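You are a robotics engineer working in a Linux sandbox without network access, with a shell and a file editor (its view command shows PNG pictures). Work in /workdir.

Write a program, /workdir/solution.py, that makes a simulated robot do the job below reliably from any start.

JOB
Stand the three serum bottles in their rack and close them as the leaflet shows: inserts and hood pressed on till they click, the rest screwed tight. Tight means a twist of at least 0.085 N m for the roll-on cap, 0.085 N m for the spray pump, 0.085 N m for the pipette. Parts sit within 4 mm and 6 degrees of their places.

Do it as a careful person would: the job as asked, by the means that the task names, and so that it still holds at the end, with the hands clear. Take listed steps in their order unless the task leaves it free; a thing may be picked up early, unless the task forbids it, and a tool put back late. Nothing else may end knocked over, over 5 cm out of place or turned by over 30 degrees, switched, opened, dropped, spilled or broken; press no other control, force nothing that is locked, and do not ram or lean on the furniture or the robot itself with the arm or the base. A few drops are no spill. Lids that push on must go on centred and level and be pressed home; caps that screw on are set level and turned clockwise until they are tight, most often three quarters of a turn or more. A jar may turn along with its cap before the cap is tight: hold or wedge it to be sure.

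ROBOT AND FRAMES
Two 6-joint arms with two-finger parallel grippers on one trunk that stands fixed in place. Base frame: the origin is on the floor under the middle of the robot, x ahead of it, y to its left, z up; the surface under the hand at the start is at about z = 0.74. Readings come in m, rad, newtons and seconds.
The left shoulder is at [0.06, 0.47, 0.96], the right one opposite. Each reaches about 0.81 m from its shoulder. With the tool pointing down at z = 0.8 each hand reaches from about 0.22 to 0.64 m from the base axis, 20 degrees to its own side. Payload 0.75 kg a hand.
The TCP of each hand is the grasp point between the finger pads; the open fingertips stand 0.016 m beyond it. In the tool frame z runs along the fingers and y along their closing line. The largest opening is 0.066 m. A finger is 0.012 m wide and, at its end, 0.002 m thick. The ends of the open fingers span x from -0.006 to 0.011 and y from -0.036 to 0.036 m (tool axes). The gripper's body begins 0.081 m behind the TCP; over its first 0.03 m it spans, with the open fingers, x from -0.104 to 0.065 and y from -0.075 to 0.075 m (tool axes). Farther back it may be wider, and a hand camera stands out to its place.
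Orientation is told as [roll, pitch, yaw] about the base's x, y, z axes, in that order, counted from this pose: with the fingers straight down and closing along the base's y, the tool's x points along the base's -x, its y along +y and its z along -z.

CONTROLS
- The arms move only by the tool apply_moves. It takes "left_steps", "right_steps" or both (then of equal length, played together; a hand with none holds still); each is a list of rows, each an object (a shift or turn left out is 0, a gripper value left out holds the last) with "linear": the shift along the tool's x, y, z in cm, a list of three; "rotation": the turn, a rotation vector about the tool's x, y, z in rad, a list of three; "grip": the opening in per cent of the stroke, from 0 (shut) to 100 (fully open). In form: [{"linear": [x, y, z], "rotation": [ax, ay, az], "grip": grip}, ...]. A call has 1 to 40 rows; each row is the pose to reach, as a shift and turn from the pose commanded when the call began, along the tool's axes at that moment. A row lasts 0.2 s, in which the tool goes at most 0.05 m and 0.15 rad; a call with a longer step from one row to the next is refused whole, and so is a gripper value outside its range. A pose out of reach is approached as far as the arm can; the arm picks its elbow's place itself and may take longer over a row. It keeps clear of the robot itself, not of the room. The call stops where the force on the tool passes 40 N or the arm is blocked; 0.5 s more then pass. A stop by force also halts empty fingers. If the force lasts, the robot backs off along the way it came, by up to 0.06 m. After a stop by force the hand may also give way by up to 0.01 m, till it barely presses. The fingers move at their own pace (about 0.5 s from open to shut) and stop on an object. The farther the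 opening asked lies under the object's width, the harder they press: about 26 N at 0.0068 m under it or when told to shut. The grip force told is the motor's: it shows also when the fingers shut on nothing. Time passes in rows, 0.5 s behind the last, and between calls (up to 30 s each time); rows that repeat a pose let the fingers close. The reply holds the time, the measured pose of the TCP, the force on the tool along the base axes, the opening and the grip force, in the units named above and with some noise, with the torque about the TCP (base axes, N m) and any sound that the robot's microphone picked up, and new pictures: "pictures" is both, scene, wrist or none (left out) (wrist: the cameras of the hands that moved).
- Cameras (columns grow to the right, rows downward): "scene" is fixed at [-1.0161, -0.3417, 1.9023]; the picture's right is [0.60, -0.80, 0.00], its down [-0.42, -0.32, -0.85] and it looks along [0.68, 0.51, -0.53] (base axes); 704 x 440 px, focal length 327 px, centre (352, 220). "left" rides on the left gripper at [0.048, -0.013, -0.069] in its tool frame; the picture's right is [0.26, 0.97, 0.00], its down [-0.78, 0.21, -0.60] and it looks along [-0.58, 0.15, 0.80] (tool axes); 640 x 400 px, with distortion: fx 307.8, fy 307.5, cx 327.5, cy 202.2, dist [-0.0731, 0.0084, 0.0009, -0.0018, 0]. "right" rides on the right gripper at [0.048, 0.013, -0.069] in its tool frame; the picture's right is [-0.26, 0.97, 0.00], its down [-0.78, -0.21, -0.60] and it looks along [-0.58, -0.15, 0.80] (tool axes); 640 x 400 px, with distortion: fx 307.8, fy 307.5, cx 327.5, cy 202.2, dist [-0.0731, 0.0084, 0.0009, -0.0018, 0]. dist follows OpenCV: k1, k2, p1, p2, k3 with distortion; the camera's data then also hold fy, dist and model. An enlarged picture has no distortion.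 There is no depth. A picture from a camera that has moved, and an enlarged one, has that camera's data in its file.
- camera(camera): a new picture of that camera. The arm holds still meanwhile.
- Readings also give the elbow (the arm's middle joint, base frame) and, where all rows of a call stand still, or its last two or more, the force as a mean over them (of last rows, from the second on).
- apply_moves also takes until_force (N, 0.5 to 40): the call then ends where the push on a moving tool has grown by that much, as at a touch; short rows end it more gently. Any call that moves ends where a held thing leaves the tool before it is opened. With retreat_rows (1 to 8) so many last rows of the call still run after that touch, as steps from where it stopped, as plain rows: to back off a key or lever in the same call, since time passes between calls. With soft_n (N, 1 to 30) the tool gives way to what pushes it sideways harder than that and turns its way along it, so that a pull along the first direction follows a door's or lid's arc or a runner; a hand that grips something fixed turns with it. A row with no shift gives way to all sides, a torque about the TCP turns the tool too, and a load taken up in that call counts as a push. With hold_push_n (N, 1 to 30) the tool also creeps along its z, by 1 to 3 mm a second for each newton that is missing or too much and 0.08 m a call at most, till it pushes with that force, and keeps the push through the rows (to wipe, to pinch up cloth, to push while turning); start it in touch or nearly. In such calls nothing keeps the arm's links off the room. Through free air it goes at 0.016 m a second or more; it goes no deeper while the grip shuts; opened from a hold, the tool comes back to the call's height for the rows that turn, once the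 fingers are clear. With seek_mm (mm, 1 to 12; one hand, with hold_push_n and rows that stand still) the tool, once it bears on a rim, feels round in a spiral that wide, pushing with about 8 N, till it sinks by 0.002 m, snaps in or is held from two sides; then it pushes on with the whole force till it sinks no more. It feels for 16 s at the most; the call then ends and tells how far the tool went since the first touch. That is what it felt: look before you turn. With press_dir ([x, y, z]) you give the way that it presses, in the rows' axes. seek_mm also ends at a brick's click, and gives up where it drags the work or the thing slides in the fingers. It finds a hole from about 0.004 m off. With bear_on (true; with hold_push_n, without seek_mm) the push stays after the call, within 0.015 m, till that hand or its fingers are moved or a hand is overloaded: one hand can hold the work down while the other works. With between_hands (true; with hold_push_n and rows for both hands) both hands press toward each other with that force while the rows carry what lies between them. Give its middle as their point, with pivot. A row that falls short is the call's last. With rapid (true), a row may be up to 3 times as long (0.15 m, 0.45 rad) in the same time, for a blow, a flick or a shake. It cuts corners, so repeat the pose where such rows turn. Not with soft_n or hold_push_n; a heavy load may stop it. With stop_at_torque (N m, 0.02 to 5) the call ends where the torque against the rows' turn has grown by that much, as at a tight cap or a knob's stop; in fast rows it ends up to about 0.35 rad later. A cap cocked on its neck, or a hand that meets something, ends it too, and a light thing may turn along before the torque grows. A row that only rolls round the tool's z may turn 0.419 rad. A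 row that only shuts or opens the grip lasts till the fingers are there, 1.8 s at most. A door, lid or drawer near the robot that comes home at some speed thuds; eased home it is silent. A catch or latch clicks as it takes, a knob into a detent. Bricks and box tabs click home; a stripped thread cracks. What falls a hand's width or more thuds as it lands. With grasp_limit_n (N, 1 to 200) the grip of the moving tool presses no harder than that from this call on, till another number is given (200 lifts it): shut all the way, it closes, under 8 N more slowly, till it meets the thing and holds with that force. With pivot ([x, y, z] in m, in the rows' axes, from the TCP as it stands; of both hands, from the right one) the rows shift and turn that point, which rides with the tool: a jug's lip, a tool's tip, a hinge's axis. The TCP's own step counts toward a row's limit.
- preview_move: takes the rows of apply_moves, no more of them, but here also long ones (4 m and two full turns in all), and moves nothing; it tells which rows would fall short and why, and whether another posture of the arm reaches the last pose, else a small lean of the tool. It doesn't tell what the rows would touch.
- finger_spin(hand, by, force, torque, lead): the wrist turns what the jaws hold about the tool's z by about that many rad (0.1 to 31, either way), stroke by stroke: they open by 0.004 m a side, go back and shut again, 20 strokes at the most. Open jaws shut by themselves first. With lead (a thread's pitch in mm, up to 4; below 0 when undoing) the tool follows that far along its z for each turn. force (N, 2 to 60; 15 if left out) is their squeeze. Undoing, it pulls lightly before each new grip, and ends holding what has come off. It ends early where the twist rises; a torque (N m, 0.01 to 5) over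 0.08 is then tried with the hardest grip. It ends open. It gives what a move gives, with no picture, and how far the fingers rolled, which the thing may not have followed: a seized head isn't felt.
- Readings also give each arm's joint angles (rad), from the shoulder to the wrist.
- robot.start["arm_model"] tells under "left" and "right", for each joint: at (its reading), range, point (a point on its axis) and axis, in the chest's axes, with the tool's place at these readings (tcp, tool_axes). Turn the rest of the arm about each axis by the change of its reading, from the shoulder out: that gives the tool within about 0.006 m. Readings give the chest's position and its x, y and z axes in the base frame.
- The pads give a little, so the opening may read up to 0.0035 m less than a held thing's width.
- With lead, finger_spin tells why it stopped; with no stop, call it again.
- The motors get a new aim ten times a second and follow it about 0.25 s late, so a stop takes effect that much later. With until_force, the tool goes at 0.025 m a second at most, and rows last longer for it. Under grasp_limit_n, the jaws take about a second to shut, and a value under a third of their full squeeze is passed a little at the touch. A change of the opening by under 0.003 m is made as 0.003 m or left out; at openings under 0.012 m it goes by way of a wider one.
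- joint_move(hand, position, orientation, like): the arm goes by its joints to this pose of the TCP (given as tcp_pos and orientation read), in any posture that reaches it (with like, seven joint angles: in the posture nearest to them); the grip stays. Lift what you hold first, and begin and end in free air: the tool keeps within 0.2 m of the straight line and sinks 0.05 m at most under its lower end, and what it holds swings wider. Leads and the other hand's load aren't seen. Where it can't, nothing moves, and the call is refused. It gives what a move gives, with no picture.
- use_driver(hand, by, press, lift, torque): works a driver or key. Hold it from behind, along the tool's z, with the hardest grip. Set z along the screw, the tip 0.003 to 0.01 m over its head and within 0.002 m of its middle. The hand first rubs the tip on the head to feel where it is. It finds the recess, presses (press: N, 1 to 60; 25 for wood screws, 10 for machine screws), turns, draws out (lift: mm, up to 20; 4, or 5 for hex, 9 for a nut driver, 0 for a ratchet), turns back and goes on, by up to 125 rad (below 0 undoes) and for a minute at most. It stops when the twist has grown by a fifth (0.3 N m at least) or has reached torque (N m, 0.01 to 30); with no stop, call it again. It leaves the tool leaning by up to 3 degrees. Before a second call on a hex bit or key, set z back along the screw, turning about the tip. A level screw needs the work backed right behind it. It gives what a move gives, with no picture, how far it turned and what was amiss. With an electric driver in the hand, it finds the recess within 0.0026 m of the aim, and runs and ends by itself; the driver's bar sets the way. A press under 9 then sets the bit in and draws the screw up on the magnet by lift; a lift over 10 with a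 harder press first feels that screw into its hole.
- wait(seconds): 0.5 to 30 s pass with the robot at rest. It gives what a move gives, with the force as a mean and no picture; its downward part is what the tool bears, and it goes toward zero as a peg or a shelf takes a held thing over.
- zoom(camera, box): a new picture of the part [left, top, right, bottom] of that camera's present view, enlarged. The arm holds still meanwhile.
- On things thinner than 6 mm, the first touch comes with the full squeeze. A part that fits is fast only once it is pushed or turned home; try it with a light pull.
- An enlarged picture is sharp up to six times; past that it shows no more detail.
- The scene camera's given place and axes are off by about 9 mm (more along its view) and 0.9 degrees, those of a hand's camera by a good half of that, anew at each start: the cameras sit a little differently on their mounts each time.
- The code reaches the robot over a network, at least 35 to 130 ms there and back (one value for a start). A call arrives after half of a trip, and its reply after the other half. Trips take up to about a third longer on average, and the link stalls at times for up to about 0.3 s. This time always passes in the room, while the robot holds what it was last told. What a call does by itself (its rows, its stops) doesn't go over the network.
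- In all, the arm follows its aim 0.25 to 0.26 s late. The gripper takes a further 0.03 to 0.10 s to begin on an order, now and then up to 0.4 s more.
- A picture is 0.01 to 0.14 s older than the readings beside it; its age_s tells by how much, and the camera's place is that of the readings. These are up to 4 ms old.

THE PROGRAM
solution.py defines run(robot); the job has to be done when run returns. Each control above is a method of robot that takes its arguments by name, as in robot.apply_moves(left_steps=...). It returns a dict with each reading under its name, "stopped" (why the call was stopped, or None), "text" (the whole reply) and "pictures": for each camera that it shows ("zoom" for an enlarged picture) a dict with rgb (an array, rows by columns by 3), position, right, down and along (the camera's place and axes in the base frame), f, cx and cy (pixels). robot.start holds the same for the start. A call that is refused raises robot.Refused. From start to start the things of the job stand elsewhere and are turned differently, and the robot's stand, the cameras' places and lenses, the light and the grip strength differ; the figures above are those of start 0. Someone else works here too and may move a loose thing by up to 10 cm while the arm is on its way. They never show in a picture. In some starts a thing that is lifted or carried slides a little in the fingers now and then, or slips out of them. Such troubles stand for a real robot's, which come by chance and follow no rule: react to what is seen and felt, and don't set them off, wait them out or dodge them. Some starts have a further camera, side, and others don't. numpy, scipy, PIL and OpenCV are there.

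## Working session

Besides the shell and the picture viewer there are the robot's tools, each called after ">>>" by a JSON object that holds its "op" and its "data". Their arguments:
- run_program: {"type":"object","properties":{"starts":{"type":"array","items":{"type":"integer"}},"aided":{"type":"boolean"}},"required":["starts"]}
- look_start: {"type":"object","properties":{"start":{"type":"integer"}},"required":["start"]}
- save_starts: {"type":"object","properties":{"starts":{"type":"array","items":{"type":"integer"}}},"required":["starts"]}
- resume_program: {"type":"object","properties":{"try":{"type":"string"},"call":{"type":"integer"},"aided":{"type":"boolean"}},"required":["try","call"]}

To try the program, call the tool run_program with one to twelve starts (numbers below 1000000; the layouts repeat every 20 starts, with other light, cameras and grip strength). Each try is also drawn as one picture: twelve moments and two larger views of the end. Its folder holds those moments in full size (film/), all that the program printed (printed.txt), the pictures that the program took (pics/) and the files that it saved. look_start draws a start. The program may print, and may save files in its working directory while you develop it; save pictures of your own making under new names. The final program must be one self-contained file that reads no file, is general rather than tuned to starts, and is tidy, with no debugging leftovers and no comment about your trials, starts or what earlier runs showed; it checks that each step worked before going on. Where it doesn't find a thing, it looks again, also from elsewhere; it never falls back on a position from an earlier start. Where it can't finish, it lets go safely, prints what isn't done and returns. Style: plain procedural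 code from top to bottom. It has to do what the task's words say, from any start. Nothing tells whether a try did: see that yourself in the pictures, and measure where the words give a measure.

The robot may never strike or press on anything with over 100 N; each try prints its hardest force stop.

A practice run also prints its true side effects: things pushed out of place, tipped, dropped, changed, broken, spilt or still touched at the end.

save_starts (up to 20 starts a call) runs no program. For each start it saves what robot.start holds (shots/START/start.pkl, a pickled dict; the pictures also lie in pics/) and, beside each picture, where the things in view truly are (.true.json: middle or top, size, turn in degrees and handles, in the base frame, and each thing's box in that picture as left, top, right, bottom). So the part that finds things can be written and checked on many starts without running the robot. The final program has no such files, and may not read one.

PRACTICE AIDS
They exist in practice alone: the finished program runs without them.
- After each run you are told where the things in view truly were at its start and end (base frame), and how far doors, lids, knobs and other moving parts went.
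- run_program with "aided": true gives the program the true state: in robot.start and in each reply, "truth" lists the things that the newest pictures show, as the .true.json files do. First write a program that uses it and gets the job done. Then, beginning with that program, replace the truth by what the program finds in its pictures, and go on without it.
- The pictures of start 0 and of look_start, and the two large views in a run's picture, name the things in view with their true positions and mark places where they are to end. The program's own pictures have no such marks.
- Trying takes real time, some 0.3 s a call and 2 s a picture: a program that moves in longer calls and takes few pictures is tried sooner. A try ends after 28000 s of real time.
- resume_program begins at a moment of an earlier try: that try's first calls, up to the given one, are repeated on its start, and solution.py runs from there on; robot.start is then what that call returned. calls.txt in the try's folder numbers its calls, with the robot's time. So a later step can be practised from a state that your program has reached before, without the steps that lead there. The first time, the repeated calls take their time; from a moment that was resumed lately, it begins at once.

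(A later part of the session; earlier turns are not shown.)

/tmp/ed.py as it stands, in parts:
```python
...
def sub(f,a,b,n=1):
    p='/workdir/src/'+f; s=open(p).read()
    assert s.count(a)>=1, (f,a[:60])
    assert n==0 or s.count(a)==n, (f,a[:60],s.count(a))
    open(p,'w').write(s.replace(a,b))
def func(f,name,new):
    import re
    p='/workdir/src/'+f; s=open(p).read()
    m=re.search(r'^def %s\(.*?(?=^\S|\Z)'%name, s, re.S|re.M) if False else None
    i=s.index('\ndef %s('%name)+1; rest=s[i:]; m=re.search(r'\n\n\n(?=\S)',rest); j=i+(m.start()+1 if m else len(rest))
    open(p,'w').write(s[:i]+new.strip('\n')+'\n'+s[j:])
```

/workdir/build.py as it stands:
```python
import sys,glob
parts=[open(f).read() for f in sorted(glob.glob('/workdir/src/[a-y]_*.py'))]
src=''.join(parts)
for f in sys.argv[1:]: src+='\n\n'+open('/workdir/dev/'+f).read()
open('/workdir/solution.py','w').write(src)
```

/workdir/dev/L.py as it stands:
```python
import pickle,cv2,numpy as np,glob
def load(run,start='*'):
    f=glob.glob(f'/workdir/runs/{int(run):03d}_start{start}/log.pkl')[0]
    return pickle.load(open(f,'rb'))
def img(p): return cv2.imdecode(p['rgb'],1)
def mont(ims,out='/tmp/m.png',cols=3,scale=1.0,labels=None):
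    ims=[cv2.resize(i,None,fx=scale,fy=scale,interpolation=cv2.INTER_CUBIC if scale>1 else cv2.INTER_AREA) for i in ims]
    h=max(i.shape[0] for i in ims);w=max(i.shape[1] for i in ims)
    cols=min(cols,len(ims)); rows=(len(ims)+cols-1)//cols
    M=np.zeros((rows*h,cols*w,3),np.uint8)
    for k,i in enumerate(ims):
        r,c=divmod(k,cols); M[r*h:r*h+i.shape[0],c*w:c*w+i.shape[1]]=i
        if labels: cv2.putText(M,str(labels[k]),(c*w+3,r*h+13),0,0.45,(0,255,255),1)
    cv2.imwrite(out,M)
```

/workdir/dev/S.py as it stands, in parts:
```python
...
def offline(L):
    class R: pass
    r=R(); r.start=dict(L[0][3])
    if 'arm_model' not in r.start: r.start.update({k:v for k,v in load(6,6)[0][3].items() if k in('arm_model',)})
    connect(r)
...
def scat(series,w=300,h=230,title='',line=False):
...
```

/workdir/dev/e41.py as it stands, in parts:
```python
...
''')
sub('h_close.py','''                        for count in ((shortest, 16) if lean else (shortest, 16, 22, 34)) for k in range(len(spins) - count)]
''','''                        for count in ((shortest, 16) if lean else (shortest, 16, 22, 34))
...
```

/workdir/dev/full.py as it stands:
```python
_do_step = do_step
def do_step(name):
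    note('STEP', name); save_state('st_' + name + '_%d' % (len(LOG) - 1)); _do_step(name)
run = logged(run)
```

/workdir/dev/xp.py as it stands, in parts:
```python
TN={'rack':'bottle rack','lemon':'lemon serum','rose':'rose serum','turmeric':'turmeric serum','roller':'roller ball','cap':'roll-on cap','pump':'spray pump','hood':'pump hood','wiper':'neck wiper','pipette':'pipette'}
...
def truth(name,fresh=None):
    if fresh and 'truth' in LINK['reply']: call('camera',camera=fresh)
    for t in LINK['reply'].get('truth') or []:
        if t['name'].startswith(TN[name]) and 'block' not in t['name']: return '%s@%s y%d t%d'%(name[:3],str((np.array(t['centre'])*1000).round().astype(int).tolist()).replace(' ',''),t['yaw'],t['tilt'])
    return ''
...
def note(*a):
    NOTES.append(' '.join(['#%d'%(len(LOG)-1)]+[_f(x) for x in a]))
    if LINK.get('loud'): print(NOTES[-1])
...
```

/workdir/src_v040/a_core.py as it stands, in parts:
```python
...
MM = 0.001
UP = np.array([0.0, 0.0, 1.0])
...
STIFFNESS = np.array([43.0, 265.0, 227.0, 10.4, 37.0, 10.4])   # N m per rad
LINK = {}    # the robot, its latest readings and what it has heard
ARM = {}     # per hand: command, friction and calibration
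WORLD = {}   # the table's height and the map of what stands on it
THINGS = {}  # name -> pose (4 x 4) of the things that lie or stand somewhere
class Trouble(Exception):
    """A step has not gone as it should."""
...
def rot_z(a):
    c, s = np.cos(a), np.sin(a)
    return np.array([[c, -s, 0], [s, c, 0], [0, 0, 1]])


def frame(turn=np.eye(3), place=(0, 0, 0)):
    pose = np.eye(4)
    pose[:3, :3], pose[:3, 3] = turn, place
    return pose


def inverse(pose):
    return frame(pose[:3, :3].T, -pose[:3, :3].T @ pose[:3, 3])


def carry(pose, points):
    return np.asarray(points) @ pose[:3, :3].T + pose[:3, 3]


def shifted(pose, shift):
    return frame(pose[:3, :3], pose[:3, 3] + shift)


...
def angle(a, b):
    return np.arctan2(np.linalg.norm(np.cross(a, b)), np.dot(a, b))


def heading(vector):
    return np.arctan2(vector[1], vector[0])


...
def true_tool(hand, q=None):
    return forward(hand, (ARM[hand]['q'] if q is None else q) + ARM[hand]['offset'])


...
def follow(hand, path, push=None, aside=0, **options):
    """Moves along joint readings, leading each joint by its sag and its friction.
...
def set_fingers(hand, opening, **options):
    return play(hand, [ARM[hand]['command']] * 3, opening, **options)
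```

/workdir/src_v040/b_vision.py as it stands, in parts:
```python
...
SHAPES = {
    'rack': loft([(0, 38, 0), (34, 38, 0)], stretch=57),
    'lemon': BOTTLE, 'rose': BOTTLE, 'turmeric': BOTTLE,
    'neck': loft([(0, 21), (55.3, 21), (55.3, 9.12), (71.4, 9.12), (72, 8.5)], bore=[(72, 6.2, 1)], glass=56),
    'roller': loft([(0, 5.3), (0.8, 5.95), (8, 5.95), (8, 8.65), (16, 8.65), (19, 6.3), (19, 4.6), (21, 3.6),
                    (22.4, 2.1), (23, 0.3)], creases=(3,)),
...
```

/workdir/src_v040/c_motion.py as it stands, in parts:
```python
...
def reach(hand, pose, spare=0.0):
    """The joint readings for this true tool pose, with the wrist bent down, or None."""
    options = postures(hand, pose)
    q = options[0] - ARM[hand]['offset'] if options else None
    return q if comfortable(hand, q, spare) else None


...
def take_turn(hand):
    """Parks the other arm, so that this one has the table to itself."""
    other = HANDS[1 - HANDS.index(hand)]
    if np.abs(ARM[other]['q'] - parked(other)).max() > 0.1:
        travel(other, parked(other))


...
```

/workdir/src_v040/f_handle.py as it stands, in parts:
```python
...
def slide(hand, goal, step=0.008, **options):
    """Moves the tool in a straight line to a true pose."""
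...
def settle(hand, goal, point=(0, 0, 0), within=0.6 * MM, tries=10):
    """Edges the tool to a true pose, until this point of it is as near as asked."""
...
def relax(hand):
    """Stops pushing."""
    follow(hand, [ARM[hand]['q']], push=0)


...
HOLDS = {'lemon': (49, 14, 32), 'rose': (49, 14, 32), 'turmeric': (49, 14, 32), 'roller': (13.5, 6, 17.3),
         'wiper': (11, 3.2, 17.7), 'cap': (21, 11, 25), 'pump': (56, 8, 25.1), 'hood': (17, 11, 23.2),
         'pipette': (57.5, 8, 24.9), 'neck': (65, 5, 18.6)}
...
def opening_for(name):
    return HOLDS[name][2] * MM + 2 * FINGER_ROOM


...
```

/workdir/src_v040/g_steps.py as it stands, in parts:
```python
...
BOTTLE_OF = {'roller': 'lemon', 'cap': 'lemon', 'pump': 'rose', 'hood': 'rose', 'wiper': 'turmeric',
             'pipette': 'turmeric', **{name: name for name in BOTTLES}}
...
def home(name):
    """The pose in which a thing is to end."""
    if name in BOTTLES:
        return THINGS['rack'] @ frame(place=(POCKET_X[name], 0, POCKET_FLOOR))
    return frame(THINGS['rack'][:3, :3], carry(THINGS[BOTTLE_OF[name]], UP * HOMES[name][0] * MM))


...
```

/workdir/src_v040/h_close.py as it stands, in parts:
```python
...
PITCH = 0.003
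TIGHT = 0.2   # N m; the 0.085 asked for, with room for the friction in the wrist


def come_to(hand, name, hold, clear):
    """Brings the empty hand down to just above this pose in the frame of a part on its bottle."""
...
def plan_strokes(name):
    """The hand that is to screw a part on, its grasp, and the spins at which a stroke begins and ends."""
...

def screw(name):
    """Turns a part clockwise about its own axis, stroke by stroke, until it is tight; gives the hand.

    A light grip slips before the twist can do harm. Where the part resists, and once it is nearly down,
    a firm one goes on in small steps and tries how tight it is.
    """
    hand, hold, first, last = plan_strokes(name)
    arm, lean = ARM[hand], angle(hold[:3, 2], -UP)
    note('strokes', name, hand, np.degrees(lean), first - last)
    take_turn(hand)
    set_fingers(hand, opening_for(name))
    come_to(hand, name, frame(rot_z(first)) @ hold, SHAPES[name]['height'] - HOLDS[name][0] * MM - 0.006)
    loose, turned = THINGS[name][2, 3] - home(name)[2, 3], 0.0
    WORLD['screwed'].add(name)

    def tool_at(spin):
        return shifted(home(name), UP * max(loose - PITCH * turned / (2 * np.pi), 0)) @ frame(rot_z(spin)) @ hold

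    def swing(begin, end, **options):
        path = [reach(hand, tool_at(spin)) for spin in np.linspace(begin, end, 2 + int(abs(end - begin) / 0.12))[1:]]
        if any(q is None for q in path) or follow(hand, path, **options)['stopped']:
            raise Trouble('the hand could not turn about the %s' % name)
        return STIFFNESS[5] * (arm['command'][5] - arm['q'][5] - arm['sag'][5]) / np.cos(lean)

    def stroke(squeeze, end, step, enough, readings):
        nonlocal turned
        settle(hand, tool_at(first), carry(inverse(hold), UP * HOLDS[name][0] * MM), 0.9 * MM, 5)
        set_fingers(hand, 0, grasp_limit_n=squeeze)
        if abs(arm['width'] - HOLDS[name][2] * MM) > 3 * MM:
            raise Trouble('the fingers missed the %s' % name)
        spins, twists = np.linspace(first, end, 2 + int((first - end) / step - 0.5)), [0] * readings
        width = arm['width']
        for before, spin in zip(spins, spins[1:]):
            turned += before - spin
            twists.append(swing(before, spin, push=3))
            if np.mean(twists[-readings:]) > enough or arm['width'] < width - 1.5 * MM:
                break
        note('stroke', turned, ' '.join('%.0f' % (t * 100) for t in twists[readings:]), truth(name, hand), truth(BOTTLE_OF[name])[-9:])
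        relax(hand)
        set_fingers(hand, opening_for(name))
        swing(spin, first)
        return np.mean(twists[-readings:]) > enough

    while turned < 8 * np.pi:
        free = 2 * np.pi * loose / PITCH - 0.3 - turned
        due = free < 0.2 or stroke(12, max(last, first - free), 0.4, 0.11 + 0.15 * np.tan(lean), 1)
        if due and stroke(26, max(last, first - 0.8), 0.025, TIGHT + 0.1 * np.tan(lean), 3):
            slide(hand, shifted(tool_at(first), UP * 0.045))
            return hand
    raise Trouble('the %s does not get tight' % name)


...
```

View /tmp/a.png

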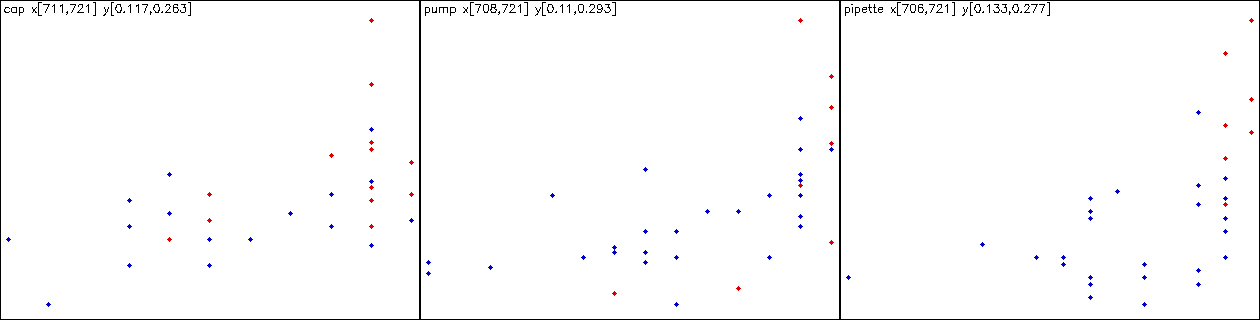

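```bash
cd /workdir/dev; cat > m15.py <<'E'
from S import *
import sys,re
def tr(L,i,name):
    for t in L[i][3].get('truth') or []:
        if t['name'].startswith(TN[name]) and 'block' not in t['name']: return t
out=[]
for run in map(int,sys.argv[1:]):
  for d in sorted(glob.glob('/workdir/runs/%03d_start*'%run)):
    st=int(d.split('start')[1])
    try: L=load(run,st)
    except Exception as e: continue
    offline(L)
    N=[l.split() for l in open(d+'/notes.txt') if l.startswith('#')]
    for k,w in enumerate(N):
        if w[1]=='strokes': name,hand,lean,i0=w[2],w[3],float(w[4]),int(w[0][1:])
        if w[1]=='stroke' and k+1<len(N) and N[k+1][1] in('rack','seat'):
            i=int(w[0][1:]); b=BOTTLE_OF[name]
            both=[j for j in range(len(L)) if tr(L,j,name) and tr(L,j,b)]
            f=[j for j in range(i0,i) if 'stroke' in L[j][1]][0]
            j0=[j for j in both if j<f][-1]; j1=[j for j in both if j>i+3][0]
            rel=lambda j:tr(L,j,name)['yaw']-tr(L,j,b)['yaw']
            tot=720+((rel(j0)-rel(j1))+180)%360-180
            while 'swing' not in L[i][1]: i-=1
            j=i
            while 'swing' in L[j][1]: j-=1
            rows=[]
            for m in range(j,i+1):
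                a=L[m+1][4]['arm'][hand]; r=L[m][3]; T=true_tool(hand,a['q']); F=np.array(r[hand+'_ft_force']); M=np.array(r[hand+'_torque'])
                c=L[m][4]['things'][name][:3,3]
                rows.append((heading(T[:3,1]),10.4*(a['command'][5]-a['q'][5]-a['sag'][5]),-M@T[:3,2],M[2],(M+np.cross(T[:3,3]-c,F))[2],a['width'],r[hand+'_gripper_force']))
            R=np.array(rows); R[:,0]=np.degrees(np.unwrap(R[:,0])); R[:,0]=R[-1,0]-R[:,0]
            out.append(dict(run=run,st=st,name=name,lean=lean,tot=tot,R=R))
pickle.dump(out,open('/tmp/m15.pkl','wb'))
E
python3 m15.py 33 35 36 37; cat > m16.py <<'E'
import pickle,numpy as np
np.set_printoptions(precision=3,suppress=True,linewidth=200)
O=pickle.load(open('/tmp/m15.pkl','rb'))
for n in('cap','pump','pipette'):
    A=np.vstack([o['R'][1:]+[o['tot'],0,0,0,0,0,0] for o in O if o['name']==n and o['lean']==0 and o['tot']<720])
    print(n)
    for lo in range(676,720,4):
        m=(A[:,0]>=lo)&(A[:,0]<lo+4)
        if m.sum()>2: print('  ',lo+2,m.sum(),'lag %.3f+-%.3f  read %.3f+-%.3f'%(A[m,1].mean(),A[m,1].std(),A[m,2].mean(),A[m,2].std()))
print('at grip', np.mean([o['R'][0] for o in O if o['lean']==0],0), np.std([o['R'][0] for o in O if o['lean']==0],0))
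E
python3 m16.py
```

```text
cap
   678 3 lag 0.002+-0.007  read 0.011+-0.006
   682 5 lag 0.056+-0.024  read 0.037+-0.006
   686 8 lag 0.062+-0.031  read 0.059+-0.049
   690 9 lag 0.065+-0.040  read 0.061+-0.046
   694 18 lag 0.090+-0.042  read 0.072+-0.044
   698 23 lag 0.109+-0.046  read 0.079+-0.036
   702 26 lag 0.135+-0.037  read 0.111+-0.027
   706 30 lag 0.146+-0.024  read 0.108+-0.029
   710 37 lag 0.177+-0.032  read 0.138+-0.029
   714 29 lag 0.197+-0.028  read 0.152+-0.032
   718 11 lag 0.217+-0.021  read 0.168+-0.024
pump
   678 3 lag 0.062+-0.012  read 0.028+-0.016
   682 3 lag 0.044+-0.016  read 0.017+-0.008
   686 3 lag 0.072+-0.006  read 0.012+-0.005
   690 8 lag 0.060+-0.033  read 0.041+-0.023
   694 12 lag 0.075+-0.035  read 0.045+-0.025
   698 20 lag 0.091+-0.026  read 0.074+-0.016
   702 26 lag 0.120+-0.036  read 0.093+-0.037
   706 31 lag 0.149+-0.035  read 0.110+-0.032
   710 37 lag 0.164+-0.040  read 0.123+-0.035
   714 36 lag 0.204+-0.030  read 0.148+-0.029
   718 12 lag 0.217+-0.027  read 0.153+-0.036
pipette
   690 6 lag 0.043+-0.031  read 0.050+-0.025
   694 10 lag 0.077+-0.030  read 0.044+-0.017
   698 20 lag 0.095+-0.025  read 0.066+-0.023
   702 27 lag 0.130+-0.025  read 0.093+-0.034
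   706 41 lag 0.151+-0.042  read 0.118+-0.032
   710 49 lag 0.169+-0.041  read 0.139+-0.033
   714 50 lag 0.196+-0.037  read 0.150+-0.033
   718 19 lag 0.219+-0.045  read 0.184+-0.036
at grip [-16.882   0.007   0.003   0.003   0.002   0.024  24.925] [9.051 0.021 0.024 0.025 0.027 0.    1.127]
```

```bash
cd /workdir/dev; cat > m17.py <<'E'
from S import *
O=pickle.load(open('/tmp/m15.pkl','rb'))
P=[]
for o in [o for o in O if o['lean']>0 and len(o['R'])>6][:24]:
    R=o['R']; x=R[:,0]; c=np.cos(np.radians(o['lean']))
    P.append(scat([(x,R[:,1]/c),(x,R[:,2]/c),(x,R[:,3])],w=320,h=170,title='%s L%d %d'%(o['name'][:3],o['lean'],o['tot']),line=True))
P+=[np.zeros_like(P[0])]*(-len(P)%4)
cv2.imwrite('/tmp/a.png',np.vstack([np.hstack(P[k:k+4]) for k in range(0,len(P),4)]))
E
python3 m17.py
```

```text
49:clean.py = final stripped build + lint
```

View /tmp/a.png

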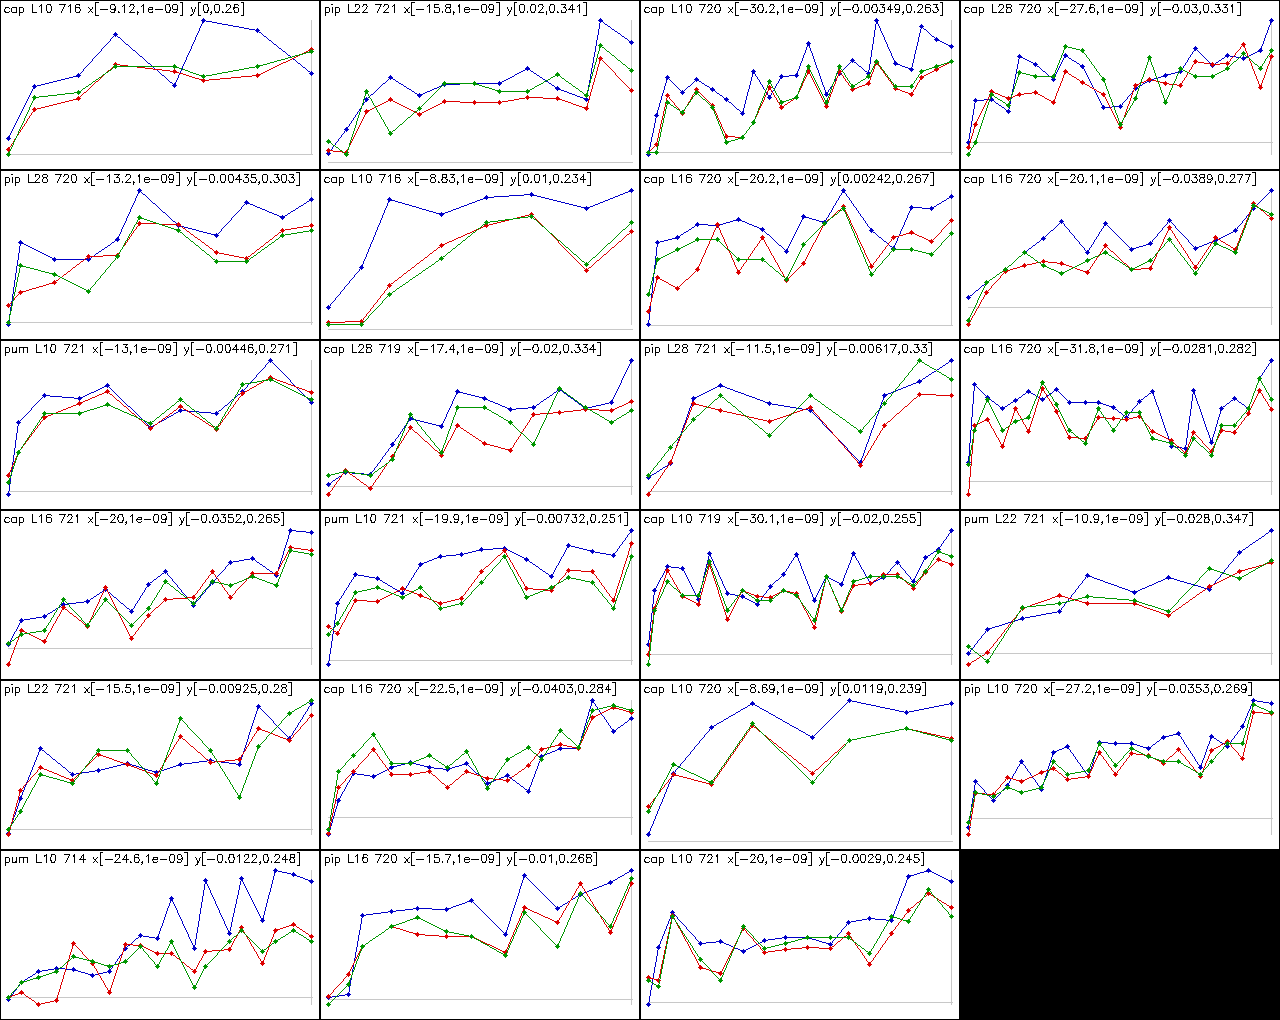

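```bash
cd /workdir/dev; cat > e42.py <<'E'
from ed import *
sub('h_close.py','''TIGHT = 0.2   # N m; the 0.085 asked for, with room for the friction in the wrist
''','''# Twists that tell a tight part (N m), felt briefly or all through a long turn in which the pads slip.
# They are the 0.085 asked for, with room for the friction in the joints and the noise in the readings.
TIGHT, TIGHT_THROUGHOUT = 0.28, 0.18
''')
func('h_close.py','screw','''
def screw(name):
    """Turns a part clockwise about its own axis, stroke by stroke, until it is tight; gives the hand.

    A light grip slips before the twist can do harm. Where the part resists, and once it is nearly down,
    a firm one goes on in small steps to the thread's end.
    """
    hand, hold, first, last = plan_strokes(name)
    arm, lean = ARM[hand], angle(hold[:3, 2], -UP)
    note('strokes', name, hand, np.degrees(lean), first - last)
    take_turn(hand)
    set_fingers(hand, opening_for(name))
    come_to(hand, name, frame(rot_z(first)) @ hold, SHAPES[name]['height'] - HOLDS[name][0] * MM - 0.006)
    loose, turned, twists = THINGS[name][2, 3] - home(name)[2, 3], 0.0, [0] * 28
    WORLD['screwed'].add(name)

    def tool_at(spin):
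        return shifted(home(name), UP * max(loose - PITCH * turned / (2 * np.pi), 0)) @ frame(rot_z(spin)) @ hold

    def swing(begin, end, **options):
        path = [reach(hand, tool_at(spin)) for spin in np.linspace(begin, end, 2 + int(abs(end - begin) / 0.12))[1:]]
        if any(q is None for q in path) or follow(hand, path, **options)['stopped']:
            raise Trouble('the hand could not turn about the %s' % name)

    def resists():
        return twists[-1] > 0.1 + 0.15 * np.tan(lean)

    def is_tight():
        friction = 0.08 * np.tan(lean)
        return np.mean(twists[-3:]) > TIGHT + friction or np.mean(twists[-28:]) > TIGHT_THROUGHOUT + friction

    def stroke(squeeze, end, step, enough):
        nonlocal turned
        settle(hand, tool_at(first), carry(inverse(hold), UP * HOLDS[name][0] * MM), 0.9 * MM, 5)
        set_fingers(hand, 0, grasp_limit_n=squeeze)
        if abs(arm['width'] - HOLDS[name][2] * MM) > 3 * MM:
            raise Trouble('the fingers missed the %s' % name)
        spins, width = np.linspace(first, end, 2 + int((first - end) / step - 0.5)), arm['width']
        count = len(twists)  # debug
        for before, spin in zip(spins, spins[1:]):
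            turned += before - spin
            swing(before, spin, push=3)
            twists.append(twist_felt(hand, lean))
            if enough() or arm['width'] < width - 1.5 * MM:
                break
        note('stroke', turned, ' '.join('%.0f' % (t * 100) for t in twists[count:]), 'F%.0f' % LINK['reply'][hand + '_gripper_force'], truth(name, hand), truth(BOTTLE_OF[name])[-14:], LINK['heard'].strip())
        relax(hand)
        set_fingers(hand, opening_for(name))
        swing(spin, first)
        return enough()

    while turned < 8 * np.pi:
        free = 2 * np.pi * loose / PITCH - 0.3 - turned
        due = free < 0.2 or stroke(12, max(last, first - free), 0.4, resists)
        if due and stroke(26, max(last, first - 1), 0.025, is_tight):
            slide(hand, shifted(tool_at(first), UP * 0.045))
            return hand
    raise Trouble('the %s does not get tight' % name)
''')
sub('h_close.py','''def screw(name):''','''def twist_felt(hand, lean):
    """The clockwise twist on what a leaning hand grips, by the motors' torque and by how far the wrist trails."""
    arm = ARM[hand]
    trailing = STIFFNESS[5] * (arm['command'][5] - arm['q'][5] - arm['sag'][5]) / np.cos(lean)
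    return (LINK['reply'][hand + '_torque'][2] + trailing) / 2


def screw(name):''')
E
python3 e42.py; echo "TIGHT, TIGHT_THROUGHOUT = 0.42, 0.26" > over.py; cd ..; python3 build.py logger.py xp.py full.py over.py; python3 -c "import solution"
```

```text
(no output)
```

>>> {"op": "run_program", "data": {"starts": [111,114,112,108], "aided": true}}

```text
start 111: the program ran to its end; ended at 5662 s after 4053 calls; force stops 0; side effects: none; picture: runs/041_start111/film.png
truly, at the start (base frame, m): bottle rack middle [0.487, -0.223, 0.757], turned -90.0 degrees; lemon serum bottle middle [0.311, -0.248, 0.776], turned -148.0 degrees; rose serum bottle middle [0.466, -0.03, 0.776], turned 88.0 degrees; turmeric serum bottle middle [0.322, -0.124, 0.776], turned 174.0 degrees; roller ball middle [0.399, -0.026, 0.749], turned -15.0 degrees; roll-on cap middle [0.574, -0.383, 0.753], turned -55.0 degrees; spray pump middle [0.584, -0.139, 0.753], turned 53.0 degrees; pump hood middle [0.352, -0.372, 0.753], turned -31.0 degrees; neck wiper middle [0.37, -0.243, 0.746], turned -146.0 degrees; pipette middle [0.591, -0.275, 0.753], turned -94.0 degrees; honey pot middle [0.35, 0.065, 0.766], turned -90.0 degrees; flour pot middle [0.44, 0.065, 0.763], turned -90.0 degrees; juice beaker middle [0.35, 0.145, 0.765], turned -90.0 degrees; strainer middle [0.45, 0.145, 0.75], turned -90.0 degrees; cork stopper middle [0.525, 0.065, 0.75], turned -90.0 degrees; reamer cone middle [0.55, 0.145, 0.764], turned -90.0 degrees
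truly, at the end (base frame, m): bottle rack middle [0.485, -0.222, 0.757], turned -93.0 degrees; lemon serum bottle middle [0.488, -0.162, 0.788], turned -95.0 degrees; rose serum bottle middle [0.485, -0.222, 0.788], turned -4.0 degrees; turmeric serum bottle middle [0.482, -0.282, 0.788], turned 176.0 degrees; roller ball middle [0.488, -0.162, 0.828], turned 109.0 degrees; roll-on cap middle [0.488, -0.162, 0.827], turned 115.0 degrees; spray pump middle [0.485, -0.222, 0.807], turned -99.0 degrees; pump hood middle [0.485, -0.222, 0.841], turned -17.0 degrees; neck wiper middle [0.482, -0.282, 0.822], turned -150.0 degrees; pipette middle [0.482, -0.282, 0.811], turned -98.0 degrees; spoon rest middle [0.33, 0.445, 0.747], turned -90.0 degrees; pipette block middle [0.46, -0.44, 0.766], turned -90.0 degrees; mask board middle [0.475, 0.35, 0.76], turned -90.0 degrees; paste bowl middle [0.445, 0.59, 0.764], turned -90.0 degrees; cut lemon middle [0.325, 0.25, 0.757], turned -90.0 degrees; juice beaker middle [0.35, 0.145, 0.765], turned -90.0 degrees
The cap does not get tight.
The right arm could not go where it was sent.
The pipette does not get tight.
All three bottles stand closed in the rack.

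start 114: the program ran to its end; ended at 7663 s after 5578 calls; force stops 0; side effects: none; picture: runs/041_start114/film.png
truly, at the start (base frame, m): bottle rack middle [0.623, -0.153, 0.757], turned 116.0 degrees; lemon serum bottle middle [0.647, -0.016, 0.776], turned -96.0 degrees; rose serum bottle middle [0.46, 0.086, 0.776], turned -35.0 degrees; turmeric serum bottle middle [0.616, 0.083, 0.776], turned -51.0 degrees; roller ball middle [0.415, 0.029, 0.749], turned -115.0 degrees; roll-on cap middle [0.486, 0.029, 0.753], turned 163.0 degrees; spray pump middle [0.461, -0.251, 0.753], turned 153.0 degrees; pump hood middle [0.647, -0.392, 0.753], turned 20.0 degrees; neck wiper middle [0.474, -0.106, 0.746], turned 4.0 degrees; pipette middle [0.405, -0.034, 0.753], turned 2.0 degrees; honey pot middle [0.45, 0.165, 0.766], turned -90.0 degrees; juice beaker middle [0.45, 0.245, 0.765], turned -90.0 degrees; flour pot middle [0.54, 0.165, 0.763], turned -90.0 degrees; pipette block middle [0.56, -0.34, 0.766], turned -90.0 degrees; strainer middle [0.55, 0.245, 0.75], turned -90.0 degrees; cork stopper middle [0.625, 0.165, 0.75], turned -90.0 degrees
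truly, at the end (base frame, m): bottle rack middle [0.614, -0.159, 0.757], turned 104.0 degrees; lemon serum bottle middle [0.628, -0.217, 0.788], turned -78.0 degrees; rose serum bottle middle [0.614, -0.16, 0.788], turned -76.0 degrees; turmeric serum bottle middle [0.599, -0.101, 0.788], turned -76.0 degrees; roll-on cap middle [0.628, -0.217, 0.827], turned -112.0 degrees; spray pump middle [0.461, -0.251, 0.753], turned 153.0 degrees; pump hood middle [0.647, -0.392, 0.753], turned 20.0 degrees; pipette middle [0.405, -0.034, 0.753], turned 2.0 degrees; stirring spoon middle [0.43, 0.54, 0.761], turned -90.0 degrees; cut lemon middle [0.425, 0.351, 0.757], turned -90.0 degrees; spoon rest middle [0.43, 0.545, 0.747], turned -90.0 degrees; juice beaker middle [0.45, 0.245, 0.765], turned -90.0 degrees; pipette block middle [0.56, -0.34, 0.766], turned -90.0 degrees; mask board middle [0.575, 0.45, 0.76], turned -90.0 degrees; honey pot middle [0.45, 0.165, 0.766], turned -90.0 degrees
The lemon has slipped out of the fingers.
The cap is no longer where it was.
The cap does not get tight.
The cap does not sit in its place.
The cap does not get tight.
The cap does not sit in its place.
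The cap does not get tight.
The cap does not sit in its place.
The cap does not get tight.
Not done: cap, pump, hood, pipette

start 112: the program ran to its end; ended at 3934 s after 2542 calls; force stops 0; side effects: none; picture: runs/041_start112/film.png
truly, at the start (base frame, m): bottle rack middle [0.566, -0.173, 0.757], turned 82.0 degrees; lemon serum bottle middle [0.422, 0.101, 0.776], turned 71.0 degrees; rose serum bottle middle [0.464, -0.031, 0.776], turned 75.0 degrees; turmeric serum bottle middle [0.324, -0.013, 0.776], turned -37.0 degrees; roll-on cap middle [0.545, 0.001, 0.753], turned -139.0 degrees; spray pump middle [0.407, -0.13, 0.753], turned 27.0 degrees; pump hood middle [0.474, 0.056, 0.753], turned 152.0 degrees; pipette middle [0.403, -0.04, 0.753], turned -65.0 degrees; pipette block middle [0.46, -0.34, 0.766], turned -90.0 degrees; honey pot middle [0.35, 0.165, 0.766], turned -90.0 degrees; flour pot middle [0.44, 0.165, 0.763], turned -90.0 degrees; cork stopper middle [0.525, 0.165, 0.75], turned -90.0 degrees; juice beaker middle [0.35, 0.245, 0.765], turned -90.0 degrees; strainer middle [0.45, 0.245, 0.75], turned -90.0 degrees; cut lemon middle [0.325, 0.35, 0.757], turned -90.0 degrees; serum leaflet middle [0.773, -0.138, 0.873], turned -85.0 degrees
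truly, at the end (base frame, m): bottle rack middle [0.565, -0.172, 0.757], turned 80.0 degrees; lemon serum bottle middle [0.555, -0.231, 0.788], turned 168.0 degrees; rose serum bottle middle [0.566, -0.172, 0.788], turned -10.0 degrees; turmeric serum bottle middle [0.575, -0.112, 0.788], turned -12.0 degrees; roll-on cap middle [0.555, -0.231, 0.827], turned -86.0 degrees; pump hood middle [0.566, -0.172, 0.841], turned 159.0 degrees; pipette middle [0.575, -0.112, 0.811], turned 153.0 degrees; cut lemon middle [0.325, 0.35, 0.757], turned -90.0 degrees; spoon rest middle [0.33, 0.545, 0.747], turned -90.0 degrees; pipette block middle [0.46, -0.34, 0.766], turned -90.0 degrees; mask board middle [0.475, 0.45, 0.76], turned -90.0 degrees; juice beaker middle [0.35, 0.245, 0.765], turned -90.0 degrees; strainer middle [0.45, 0.245, 0.75], turned -90.0 degrees; honey pot middle [0.35, 0.165, 0.766], turned -90.0 degrees; paste bowl middle [0.445, 0.69, 0.764], turned -90.0 degrees; reamer cone middle [0.55, 0.245, 0.764], turned -90.0 degrees
The turmeric has slipped out of the fingers.
The cap does not get tight.
The pump is no longer where it was.
All three bottles stand closed in the rack.

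start 108: the program ran to its end; ended at 6742 s after 5018 calls; force stops 1, the hardest at 50 N; side effects: none; picture: runs/041_start108/film.png
truly, at the start (base frame, m): bottle rack middle [0.479, -0.215, 0.757], turned 39.0 degrees; lemon serum bottle middle [0.324, -0.143, 0.776], turned 97.0 degrees; rose serum bottle middle [0.524, 0.051, 0.776], turned 164.0 degrees; turmeric serum bottle middle [0.555, -0.067, 0.776], turned 2.0 degrees; roller ball middle [0.348, -0.354, 0.749], turned 16.0 degrees; roll-on cap middle [0.42, 0.064, 0.753], turned 132.0 degrees; spray pump middle [0.296, -0.228, 0.753], turned 61.0 degrees; pump hood middle [0.507, -0.047, 0.753], turned -94.0 degrees; pipette middle [0.424, -0.062, 0.753], turned -141.0 degrees; stirring spoon middle [0.331, 0.54, 0.761], turned -90.0 degrees; spoon rest middle [0.33, 0.545, 0.747], turned -90.0 degrees; paste bowl middle [0.445, 0.69, 0.764], turned -90.0 degrees; mask board middle [0.475, 0.45, 0.76], turned -90.0 degrees; round brush middle [0.575, 0.663, 0.81], turned -90.0 degrees; tool block middle [0.575, 0.695, 0.76], turned -90.0 degrees; pipette block middle [0.46, -0.34, 0.766], turned -90.0 degrees
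truly, at the end (base frame, m): bottle rack middle [0.48, -0.213, 0.757], turned 34.0 degrees; lemon serum bottle middle [0.43, -0.247, 0.788], turned 122.0 degrees; rose serum bottle middle [0.481, -0.213, 0.788], turned 124.0 degrees; turmeric serum bottle middle [0.529, -0.179, 0.788], turned 31.0 degrees; roller ball middle [0.43, -0.247, 0.828], turned -2.0 degrees; roll-on cap middle [0.43, -0.247, 0.827], turned 117.0 degrees; spray pump middle [0.481, -0.213, 0.807], turned 117.0 degrees; pump hood middle [0.481, -0.213, 0.841], turned -103.0 degrees; neck wiper middle [0.529, -0.179, 0.822], turned -46.0 degrees; pipette middle [0.529, -0.179, 0.811], turned -77.0 degrees; pipette block middle [0.46, -0.34, 0.766], turned -90.0 degrees; mask board middle [0.475, 0.45, 0.76], turned -90.0 degrees; juice beaker middle [0.35, 0.245, 0.765], turned -90.0 degrees; strainer middle [0.45, 0.245, 0.75], turned -90.0 degrees; honey pot middle [0.35, 0.165, 0.766], turned -90.0 degrees; paste bowl middle [0.445, 0.69, 0.764], turned -90.0 degrees
The cap does not get tight.
The cap does not get tight.
The cap does not get tight.
The right arm cannot reach there in a straight line.
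The right arm was stopped: stopped in row 6 (right hand): the force on the tool passed its limit at 50 n (the readings are from after the stop); the commanded pose is now the measured one.
All three bottles stand closed in the rack.
```

```bash
cd /workdir/dev; cat > m18.py <<'E'
import sys,glob,re,numpy as np
for d in sorted(glob.glob('/workdir/runs/%03d_start*'%int(sys.argv[1]))):
    N=[l.split() for l in open(d+'/notes.txt') if l.startswith('#')]
    k=0
    for w in N:
        if w[1]=='strokes': print(d[-3:],w[0],w[2],w[3],'lean',w[4]); k=0
        if w[1]=='stroke':
            f=[i for i,x in enumerate(w) if x.startswith('F')][0]; v=w[3:f]
            if float(w[f][1:])>16:
                k+=1
                if k<=int(sys.argv[2]): print('   ',w[2],' '.join(v),*[re.sub(r'@\[.*,','@',x) for x in w[f:]])
        if w[1]=='TROUBLE' and len(sys.argv)>3: print('   !',' '.join(w[2:10]))
E
python3 m18.py 41 3 | cut -c1-230 | head -90; grep -c crack ../runs/041*/notes.txt
```

```text
108 #566 cap right lean 0.00
    13.3 5 9 10 10 12 12 13 7 21 18 15 15 19 13 19 17 20 22 24 22 22 23 21 17 12 13 16 14 16 18 23 21 22 17 21 21 15 24 24 23 F25 cap@827] y121 t0 2,788] y126 t0
    14.2 9 22 15 18 12 18 17 19 17 17 23 20 22 18 14 19 20 19 22 19 24 27 26 15 18 17 27 28 22 17 20 18 25 8 15 26 15 F25 cap@827] y123 t3 1,789] y127 t3
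    15.1 3 4 11 18 13 14 14 16 18 12 18 18 18 22 16 16 23 21 22 30 24 31 22 14 18 18 20 21 8 9 12 14 17 7 11 10 F25 cap@828] y123 t3 1,789] y127 t3
108 #1247 cap right lean 0.00
    1.99 5 17 13 11 9 12 16 15 10 20 20 18 19 16 17 17 18 21 22 24 27 31 13 11 21 14 27 19 26 16 16 24 16 10 11 15 10 F25 cap@827] y122 t2 1,788] y126 t2
    2.92 1 13 10 13 9 12 13 11 14 13 20 16 18 18 17 17 16 19 20 23 19 20 11 15 12 22 20 26 30 11 15 14 24 4 13 16 14 F25 cap@827] y122 t2 1,788] y126 t2
    3.9 -1 10 12 14 10 11 11 9 14 15 17 19 20 24 13 17 18 19 22 19 21 20 18 12 13 13 13 7 14 17 21 21 17 15 18 19 15 15 16 19 F25 cap@827] y120 t0 1,788] y125 t0
108 #2387 cap right lean 0.00
    1.00 6 20 24 21 21 24 17 14 17 14 13 15 20 23 23 22 18 16 12 23 23 22 19 23 34 24 23 20 19 21 20 24 30 10 25 18 20 13 14 17 F25 cap@827] y121 t2 9,788] y125 t2
    2.00 4 7 23 23 23 21 17 12 16 16 15 14 17 15 20 21 19 18 19 16 19 20 21 25 23 26 23 21 17 19 28 22 24 17 14 16 23 11 16 15 F25 cap@827] y121 t2 9,788] y125 t2
    3.0 3 5 19 20 20 17 14 15 17 15 18 14 15 21 22 21 21 16 16 19 16 29 23 29 25 27 22 23 19 23 21 21 28 11 12 15 21 6 14 28 F25 cap@827] y121 t2 9,788] y125 t2
108 #3634 cap right lean 0.00
    1.41 9 23 24 23 23 21 20 11 13 15 16 18 14 25 21 19 16 21 19 16 21 21 28 26 36 26 29 15 26 20 26 24 34 13 14 15 27 21 18 18 F25 cap@827] y119 t2 7,788] y123 t2
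    2.21 16 24 22 24 24 24 19 15 17 22 28 31 10 12 21 24 20 12 19 19 16 21 9 F25 cap@827] y119 t1 7,788] y123 t1
    3.2 7 21 23 23 29 18 21 16 17 15 20 15 19 23 23 22 23 20 17 21 22 25 24 28 29 26 34 22 19 21 24 29 25 17 19 21 23 21 15 18 F25 cap@827] y119 t2 7,788] y123 t2
108 #4392 pump right lean 0.00
    7.6 7 11 6 8 10 7 9 9 9 8 12 10 12 8 9 10 9 9 10 7 4 6 7 7 8 10 9 6 8 8 9 6 7 8 9 8 11 7 9 9 F25 pum@809] y46 t0 3,788] y122 t0
    13.1 7 11 13 12 16 13 16 16 18 15 19 20 19 27 23 23 24 20 20 25 28 28 33 34 32 39 38 39 33 25 32 27 36 38 F25 pum@807] y114 t0 2,788] y121 t0
108 #4881 pipette right lean 0.00
    13.3 4 7 8 6 10 11 11 13 17 11 10 14 15 16 15 17 15 19 19 21 20 22 17 20 23 27 31 31 22 26 27 27 31 37 39 35 34 35 23 30 F25 pip@811] y-77 t1 78,788] y32 t1
    13.5 1 -0 14 24 26 25 36 28 24 29 29 F25 pip@811] y-78 t0 79,789] y31 t0
111 #612 cap right lean 0.00
    12.9 4 2 0 2 3 1 1 -2 1 -1 -1 1 2 2 2 4 6 5 8 7 14 12 11 15 11 12 14 12 16 17 13 15 16 18 17 17 19 23 20 18 F25 cap@827] y117 t0 3,788] y-93 t0
    13.4 15 18 26 18 23 22 20 10 12 14 20 18 19 7 10 10 15 2 12 6 F26 cap@828] y119 t3 2,789] y-91 t3
    14.4 -0 3 13 17 19 23 23 17 12 12 14 9 15 15 16 16 22 21 20 22 18 20 21 23 19 22 18 18 12 17 8 13 11 12 13 13 15 16 15 15 F25 cap@827] y117 t1 3,788] y-93 t1
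111 #1328 cap right lean 0.00
    1.34 13 19 14 16 23 23 19 24 25 25 19 11 13 16 16 16 19 8 9 14 14 17 10 16 9 10 4 F25 cap@828] y119 t3 2,789] y-91 t3
    2.34 3 6 16 22 22 21 20 25 20 24 25 20 9 13 15 16 16 17 17 18 22 23 22 15 24 21 19 20 24 24 26 21 18 22 14 17 14 13 15 16 F26 cap@827] y117 t0 3,788] y-93 t0
    3.3 5 20 19 18 19 22 25 18 25 26 20 18 17 16 15 15 16 18 17 17 22 23 24 24 19 19 22 26 26 25 22 23 20 16 16 13 13 17 19 16 F25 cap@827] y117 t0 3,788] y-93 t0
111 #2420 pump right lean 0.00
    1.41 9 15 14 12 13 13 10 9 11 13 15 13 10 10 12 8 13 9 11 10 11 7 11 17 17 14 13 14 15 12 10 12 9 15 13 10 14 10 9 13 F24 pum@814] y-176 t1 23,789] y-2 t1
    3.2 7 13 10 9 12 13 10 13 9 11 9 8 11 17 11 15 12 8 10 14 12 8 9 10 8 10 8 11 8 9 16 15 11 13 5 17 9 14 14 11 F25 pum@811] y82 t0 23,788] y-2 t0
    5.5 10 10 9 10 16 13 11 15 10 11 12 9 12 10 9 9 9 13 12 11 9 11 10 10 6 15 10 13 12 8 11 10 12 8 10 9 11 16 13 8 F25 pum@811] y-44 t1 23,788] y-1 t1
111 #3113 pipette right lean 0.00
    11.6 3 3 2 1 -0 -1 0 -4 2 3 -1 1 2 2 3 1 2 1 0 -6 -1 0 -2 3 3 4 2 -0 2 -2 1 -0 1 -2 1 1 1 1 2 -1 F25 pip@812] y-39 t1 3,788] y177 t1
    12.6 2 -0 0 2 2 2 0 -0 4 2 1 -1 -0 1 -3 1 0 2 0 1 1 2 2 2 3 5 9 4 9 9 9 13 15 14 16 16 15 20 16 19 F26 pip@811] y-94 t0 3,788] y176 t0
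    13.6 6 14 15 20 14 17 19 24 21 21 27 26 31 33 21 21 24 24 24 26 26 31 26 21 20 17 19 19 18 19 23 22 25 26 26 26 21 22 22 33 F25 pip@811] y-99 t0 3,788] y175 t0
111 #3851 pipette right lean 0.00
    1.27 16 30 26 28 26 22 22 22 22 18 18 17 20 20 23 25 23 27 25 23 20 24 25 26 26 28 24 27 17 20 18 16 20 21 22 21 25 22 24 22 F25 pip@811] y-100 t0 2,788] y175 t0
    2.27 12 31 27 28 29 24 21 20 19 22 25 22 23 21 20 26 31 28 29 23 24 29 31 33 27 30 27 25 24 20 16 24 16 23 24 22 30 27 25 25 F25 pip@811] y-100 t0 2,788] y174 t0
    3.3 19 27 28 27 29 27 27 21 17 20 17 17 22 22 21 27 28 29 29 24 23 23 27 26 27 27 27 24 19 22 22 21 20 25 19 25 26 23 23 22 F24 pip@811] y-100 t0 2,788] y174 t0
112 #653 cap right lean 0.00
    13.3 1 4 6 9 9 8 8 13 11 17 12 17 14 13 16 14 15 14 19 17 13 16 16 15 23 17 23 21 20 27 28 24 20 27 25 24 26 35 34 30 F24 cap@827] y-86 t1 2,788] y169 t1
    14.1 6 14 14 22 24 27 24 29 23 29 26 25 22 23 26 25 26 30 27 16 20 23 24 28 26 12 15 18 23 7 14 20 16 F20 cap@828] y-84 t4 1,789] y171 t4
    14.9 3 10 13 13 20 24 22 24 21 24 22 24 26 23 28 31 28 27 27 20 21 24 27 23 27 16 18 19 26 16 15 20 16 F20 cap@828] y-84 t3 1,789] y171 t3
112 #1356 cap right lean 0.00
    1.03 14 21 19 13 17 21 18 29 20 24 20 20 18 23 27 29 30 33 24 25 15 23 25 24 30 19 17 19 21 12 19 10 F20 cap@828] y-85 t3 0,789] y170 t3
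    1.83 4 4 18 14 16 23 15 21 24 16 19 19 19 20 22 23 26 24 26 17 21 22 22 24 23 17 18 19 13 9 12 13 F26 cap@828] y-84 t4 0,789] y170 t4
    2.66 1 2 19 13 27 21 28 26 20 23 23 18 29 25 23 26 24 32 29 16 18 23 22 26 30 16 19 21 24 30 17 25 12 F20 cap@828] y-85 t4 0,789] y170 t4
112 #1889 pump right lean 10.0
    10.4 5 7 4 5 3 8 8 8 5 11 8 10 10 11 11 11 9 13 8 11 11 9 11 7 14 13 10 11 13 14 8 9 11 11 11 12 9 14 17 10 F24 pum@808] y-66 t0 1,788] y-12 t0
    13.2 10 6 10 6 10 10 16 12 14 19 15 17 20 21 21 22 22 21 25 28 30 27 24 26 37 36 31 37 31 32 28 32 30 28 32 40 39 F24 pum@807] y157 t0 2,788] y-13 t0
112 #2276 pipette right lean 16.0
    12.2 7 5 5 4 6 5 7 4 6 3 4 4 7 7 10 8 8 9 9 8 9 7 9 11 9 8 8 13 F24 pip@811] y-168 t0 2,788] y-11 t0
    12.9 8 6 5 8 11 11 7 7 7 16 16 11 16 11 16 19 19 21 22 14 20 20 20 23 18 25 20 18 F25 pip@811] y155 t0 2,788] y-13 t0
    13.4 9 19 19 38 33 26 29 40 32 29 30 32 45 35 39 37 39 49 36 F25 pip@811] y152 t0 2,788] y-13 t0
114 #873 cap right lean 22.0
    12.9 6 4 4 6 4 6 -1 2 0 3 1 3 4 3 3 3 6 1 1 1 0 12 3 4 6 0 6 4 8 4 -1 2 4 4 8 12 12 8 9 13 F25 cap@827] y-87 t0 7,788] y-67 t0
    13.9 8 12 15 16 17 20 14 18 21 15 21 19 19 18 34 30 26 21 17 19 23 26 21 23 19 19 20 10 23 18 21 21 19 19 21 30 29 22 26 23 F25 cap@827] y-102 t0 7,788] y-68 t0
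    14.9 15 27 8 10 9 12 19 17 11 16 13 15 18 22 20 18 18 14 12 21 21 22 22 15 15 4 7 13 13 15 14 15 15 15 19 27 19 12 13 20 F24 cap@827] y-103 t0 8,788] y-68 t0
114 #1681 cap right lean 22.0
    1.65 7 22 16 18 13 13 2 4 5 8 17 5 7 13 12 11 14 15 14 13 13 14 18 17 18 15 12 4 -2 6 -2 4 6 9 9 11 9 8 16 14 F25 cap@827] y-105 t0 0,788] y-70 t0
    2.65 12 25 25 23 23 18 9 13 12 10 17 12 13 12 16 16 17 18 20 7 13 14 13 14 14 13 7 3 4 7 11 7 7 -1 10 7 12 9 16 11 F25 cap@827] y-105 t0 0,788] y-70 t0
    3.7 12 22 23 22 21 7 15 10 16 14 17 14 17 13 15 18 18 18 21 18 17 14 14 14 19 15 1 6 5 12 1 7 7 10 6 12 12 16 18 17 F25 cap@827] y-105 t0 0,788] y-70 t0
114 #3013 cap right lean 22.0
    1.00 10 7 22 24 21 26 24 18 15 23 12 18 18 18 19 20 19 22 20 26 25 16 26 25 20 23 16 11 12 12 13 11 8 14 13 18 20 13 20 19 F25 cap@827] y-108 t0 3,788] y-74 t0
    2.00 8 18 17 19 20 23 15 12 6 9 9 12 11 6 15 15 12 15 20 12 9 13 20 15 15 12 11 5 5 6 5 1 1 8 3 8 8 11 4 15 F25 cap@827] y-109 t0 4,788] y-74 t0
    3.0 7 12 19 14 16 18 14 9 10 7 11 13 15 17 13 13 15 19 19 14 11 13 14 16 17 16 15 14 2 1 2 3 5 1 9 10 8 7 12 10 F26 cap@827] y-109 t0 4,788] y-74 t0
114 #4364 cap right lean 22.0
    1.00 0 0 12 17 15 15 19 20 16 22 29 22 14 21 25 24 27 25 11 17 11 12 10 15 12 12 12 15 18 14 14 17 16 20 19 15 20 20 21 12 F26 cap@827] y-112 t0 6,788] y-77 t0
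    2.00 9 10 11 17 16 14 10 17 25 26 28 21 19 20 16 21 21 22 13 9 15 16 12 11 17 14 14 15 16 16 18 20 16 14 10 14 18 17 22 3 F24 cap@827] y-112 t1 6,788] y-77 t1
    3.00 3 3 9 8 9 13 11 18 18 18 18 11 16 17 16 19 20 17 13 17 6 8 17 12 15 11 15 15 7 16 15 21 17 12 16 15 20 19 17 10 F25 cap@827] y-112 t0 6,788] y-77 t0
../runs/041_start108/notes.txt:0
../runs/041_start111/notes.txt:0
../runs/041_start112/notes.txt:0
../runs/041_start114/notes.txt:0
```

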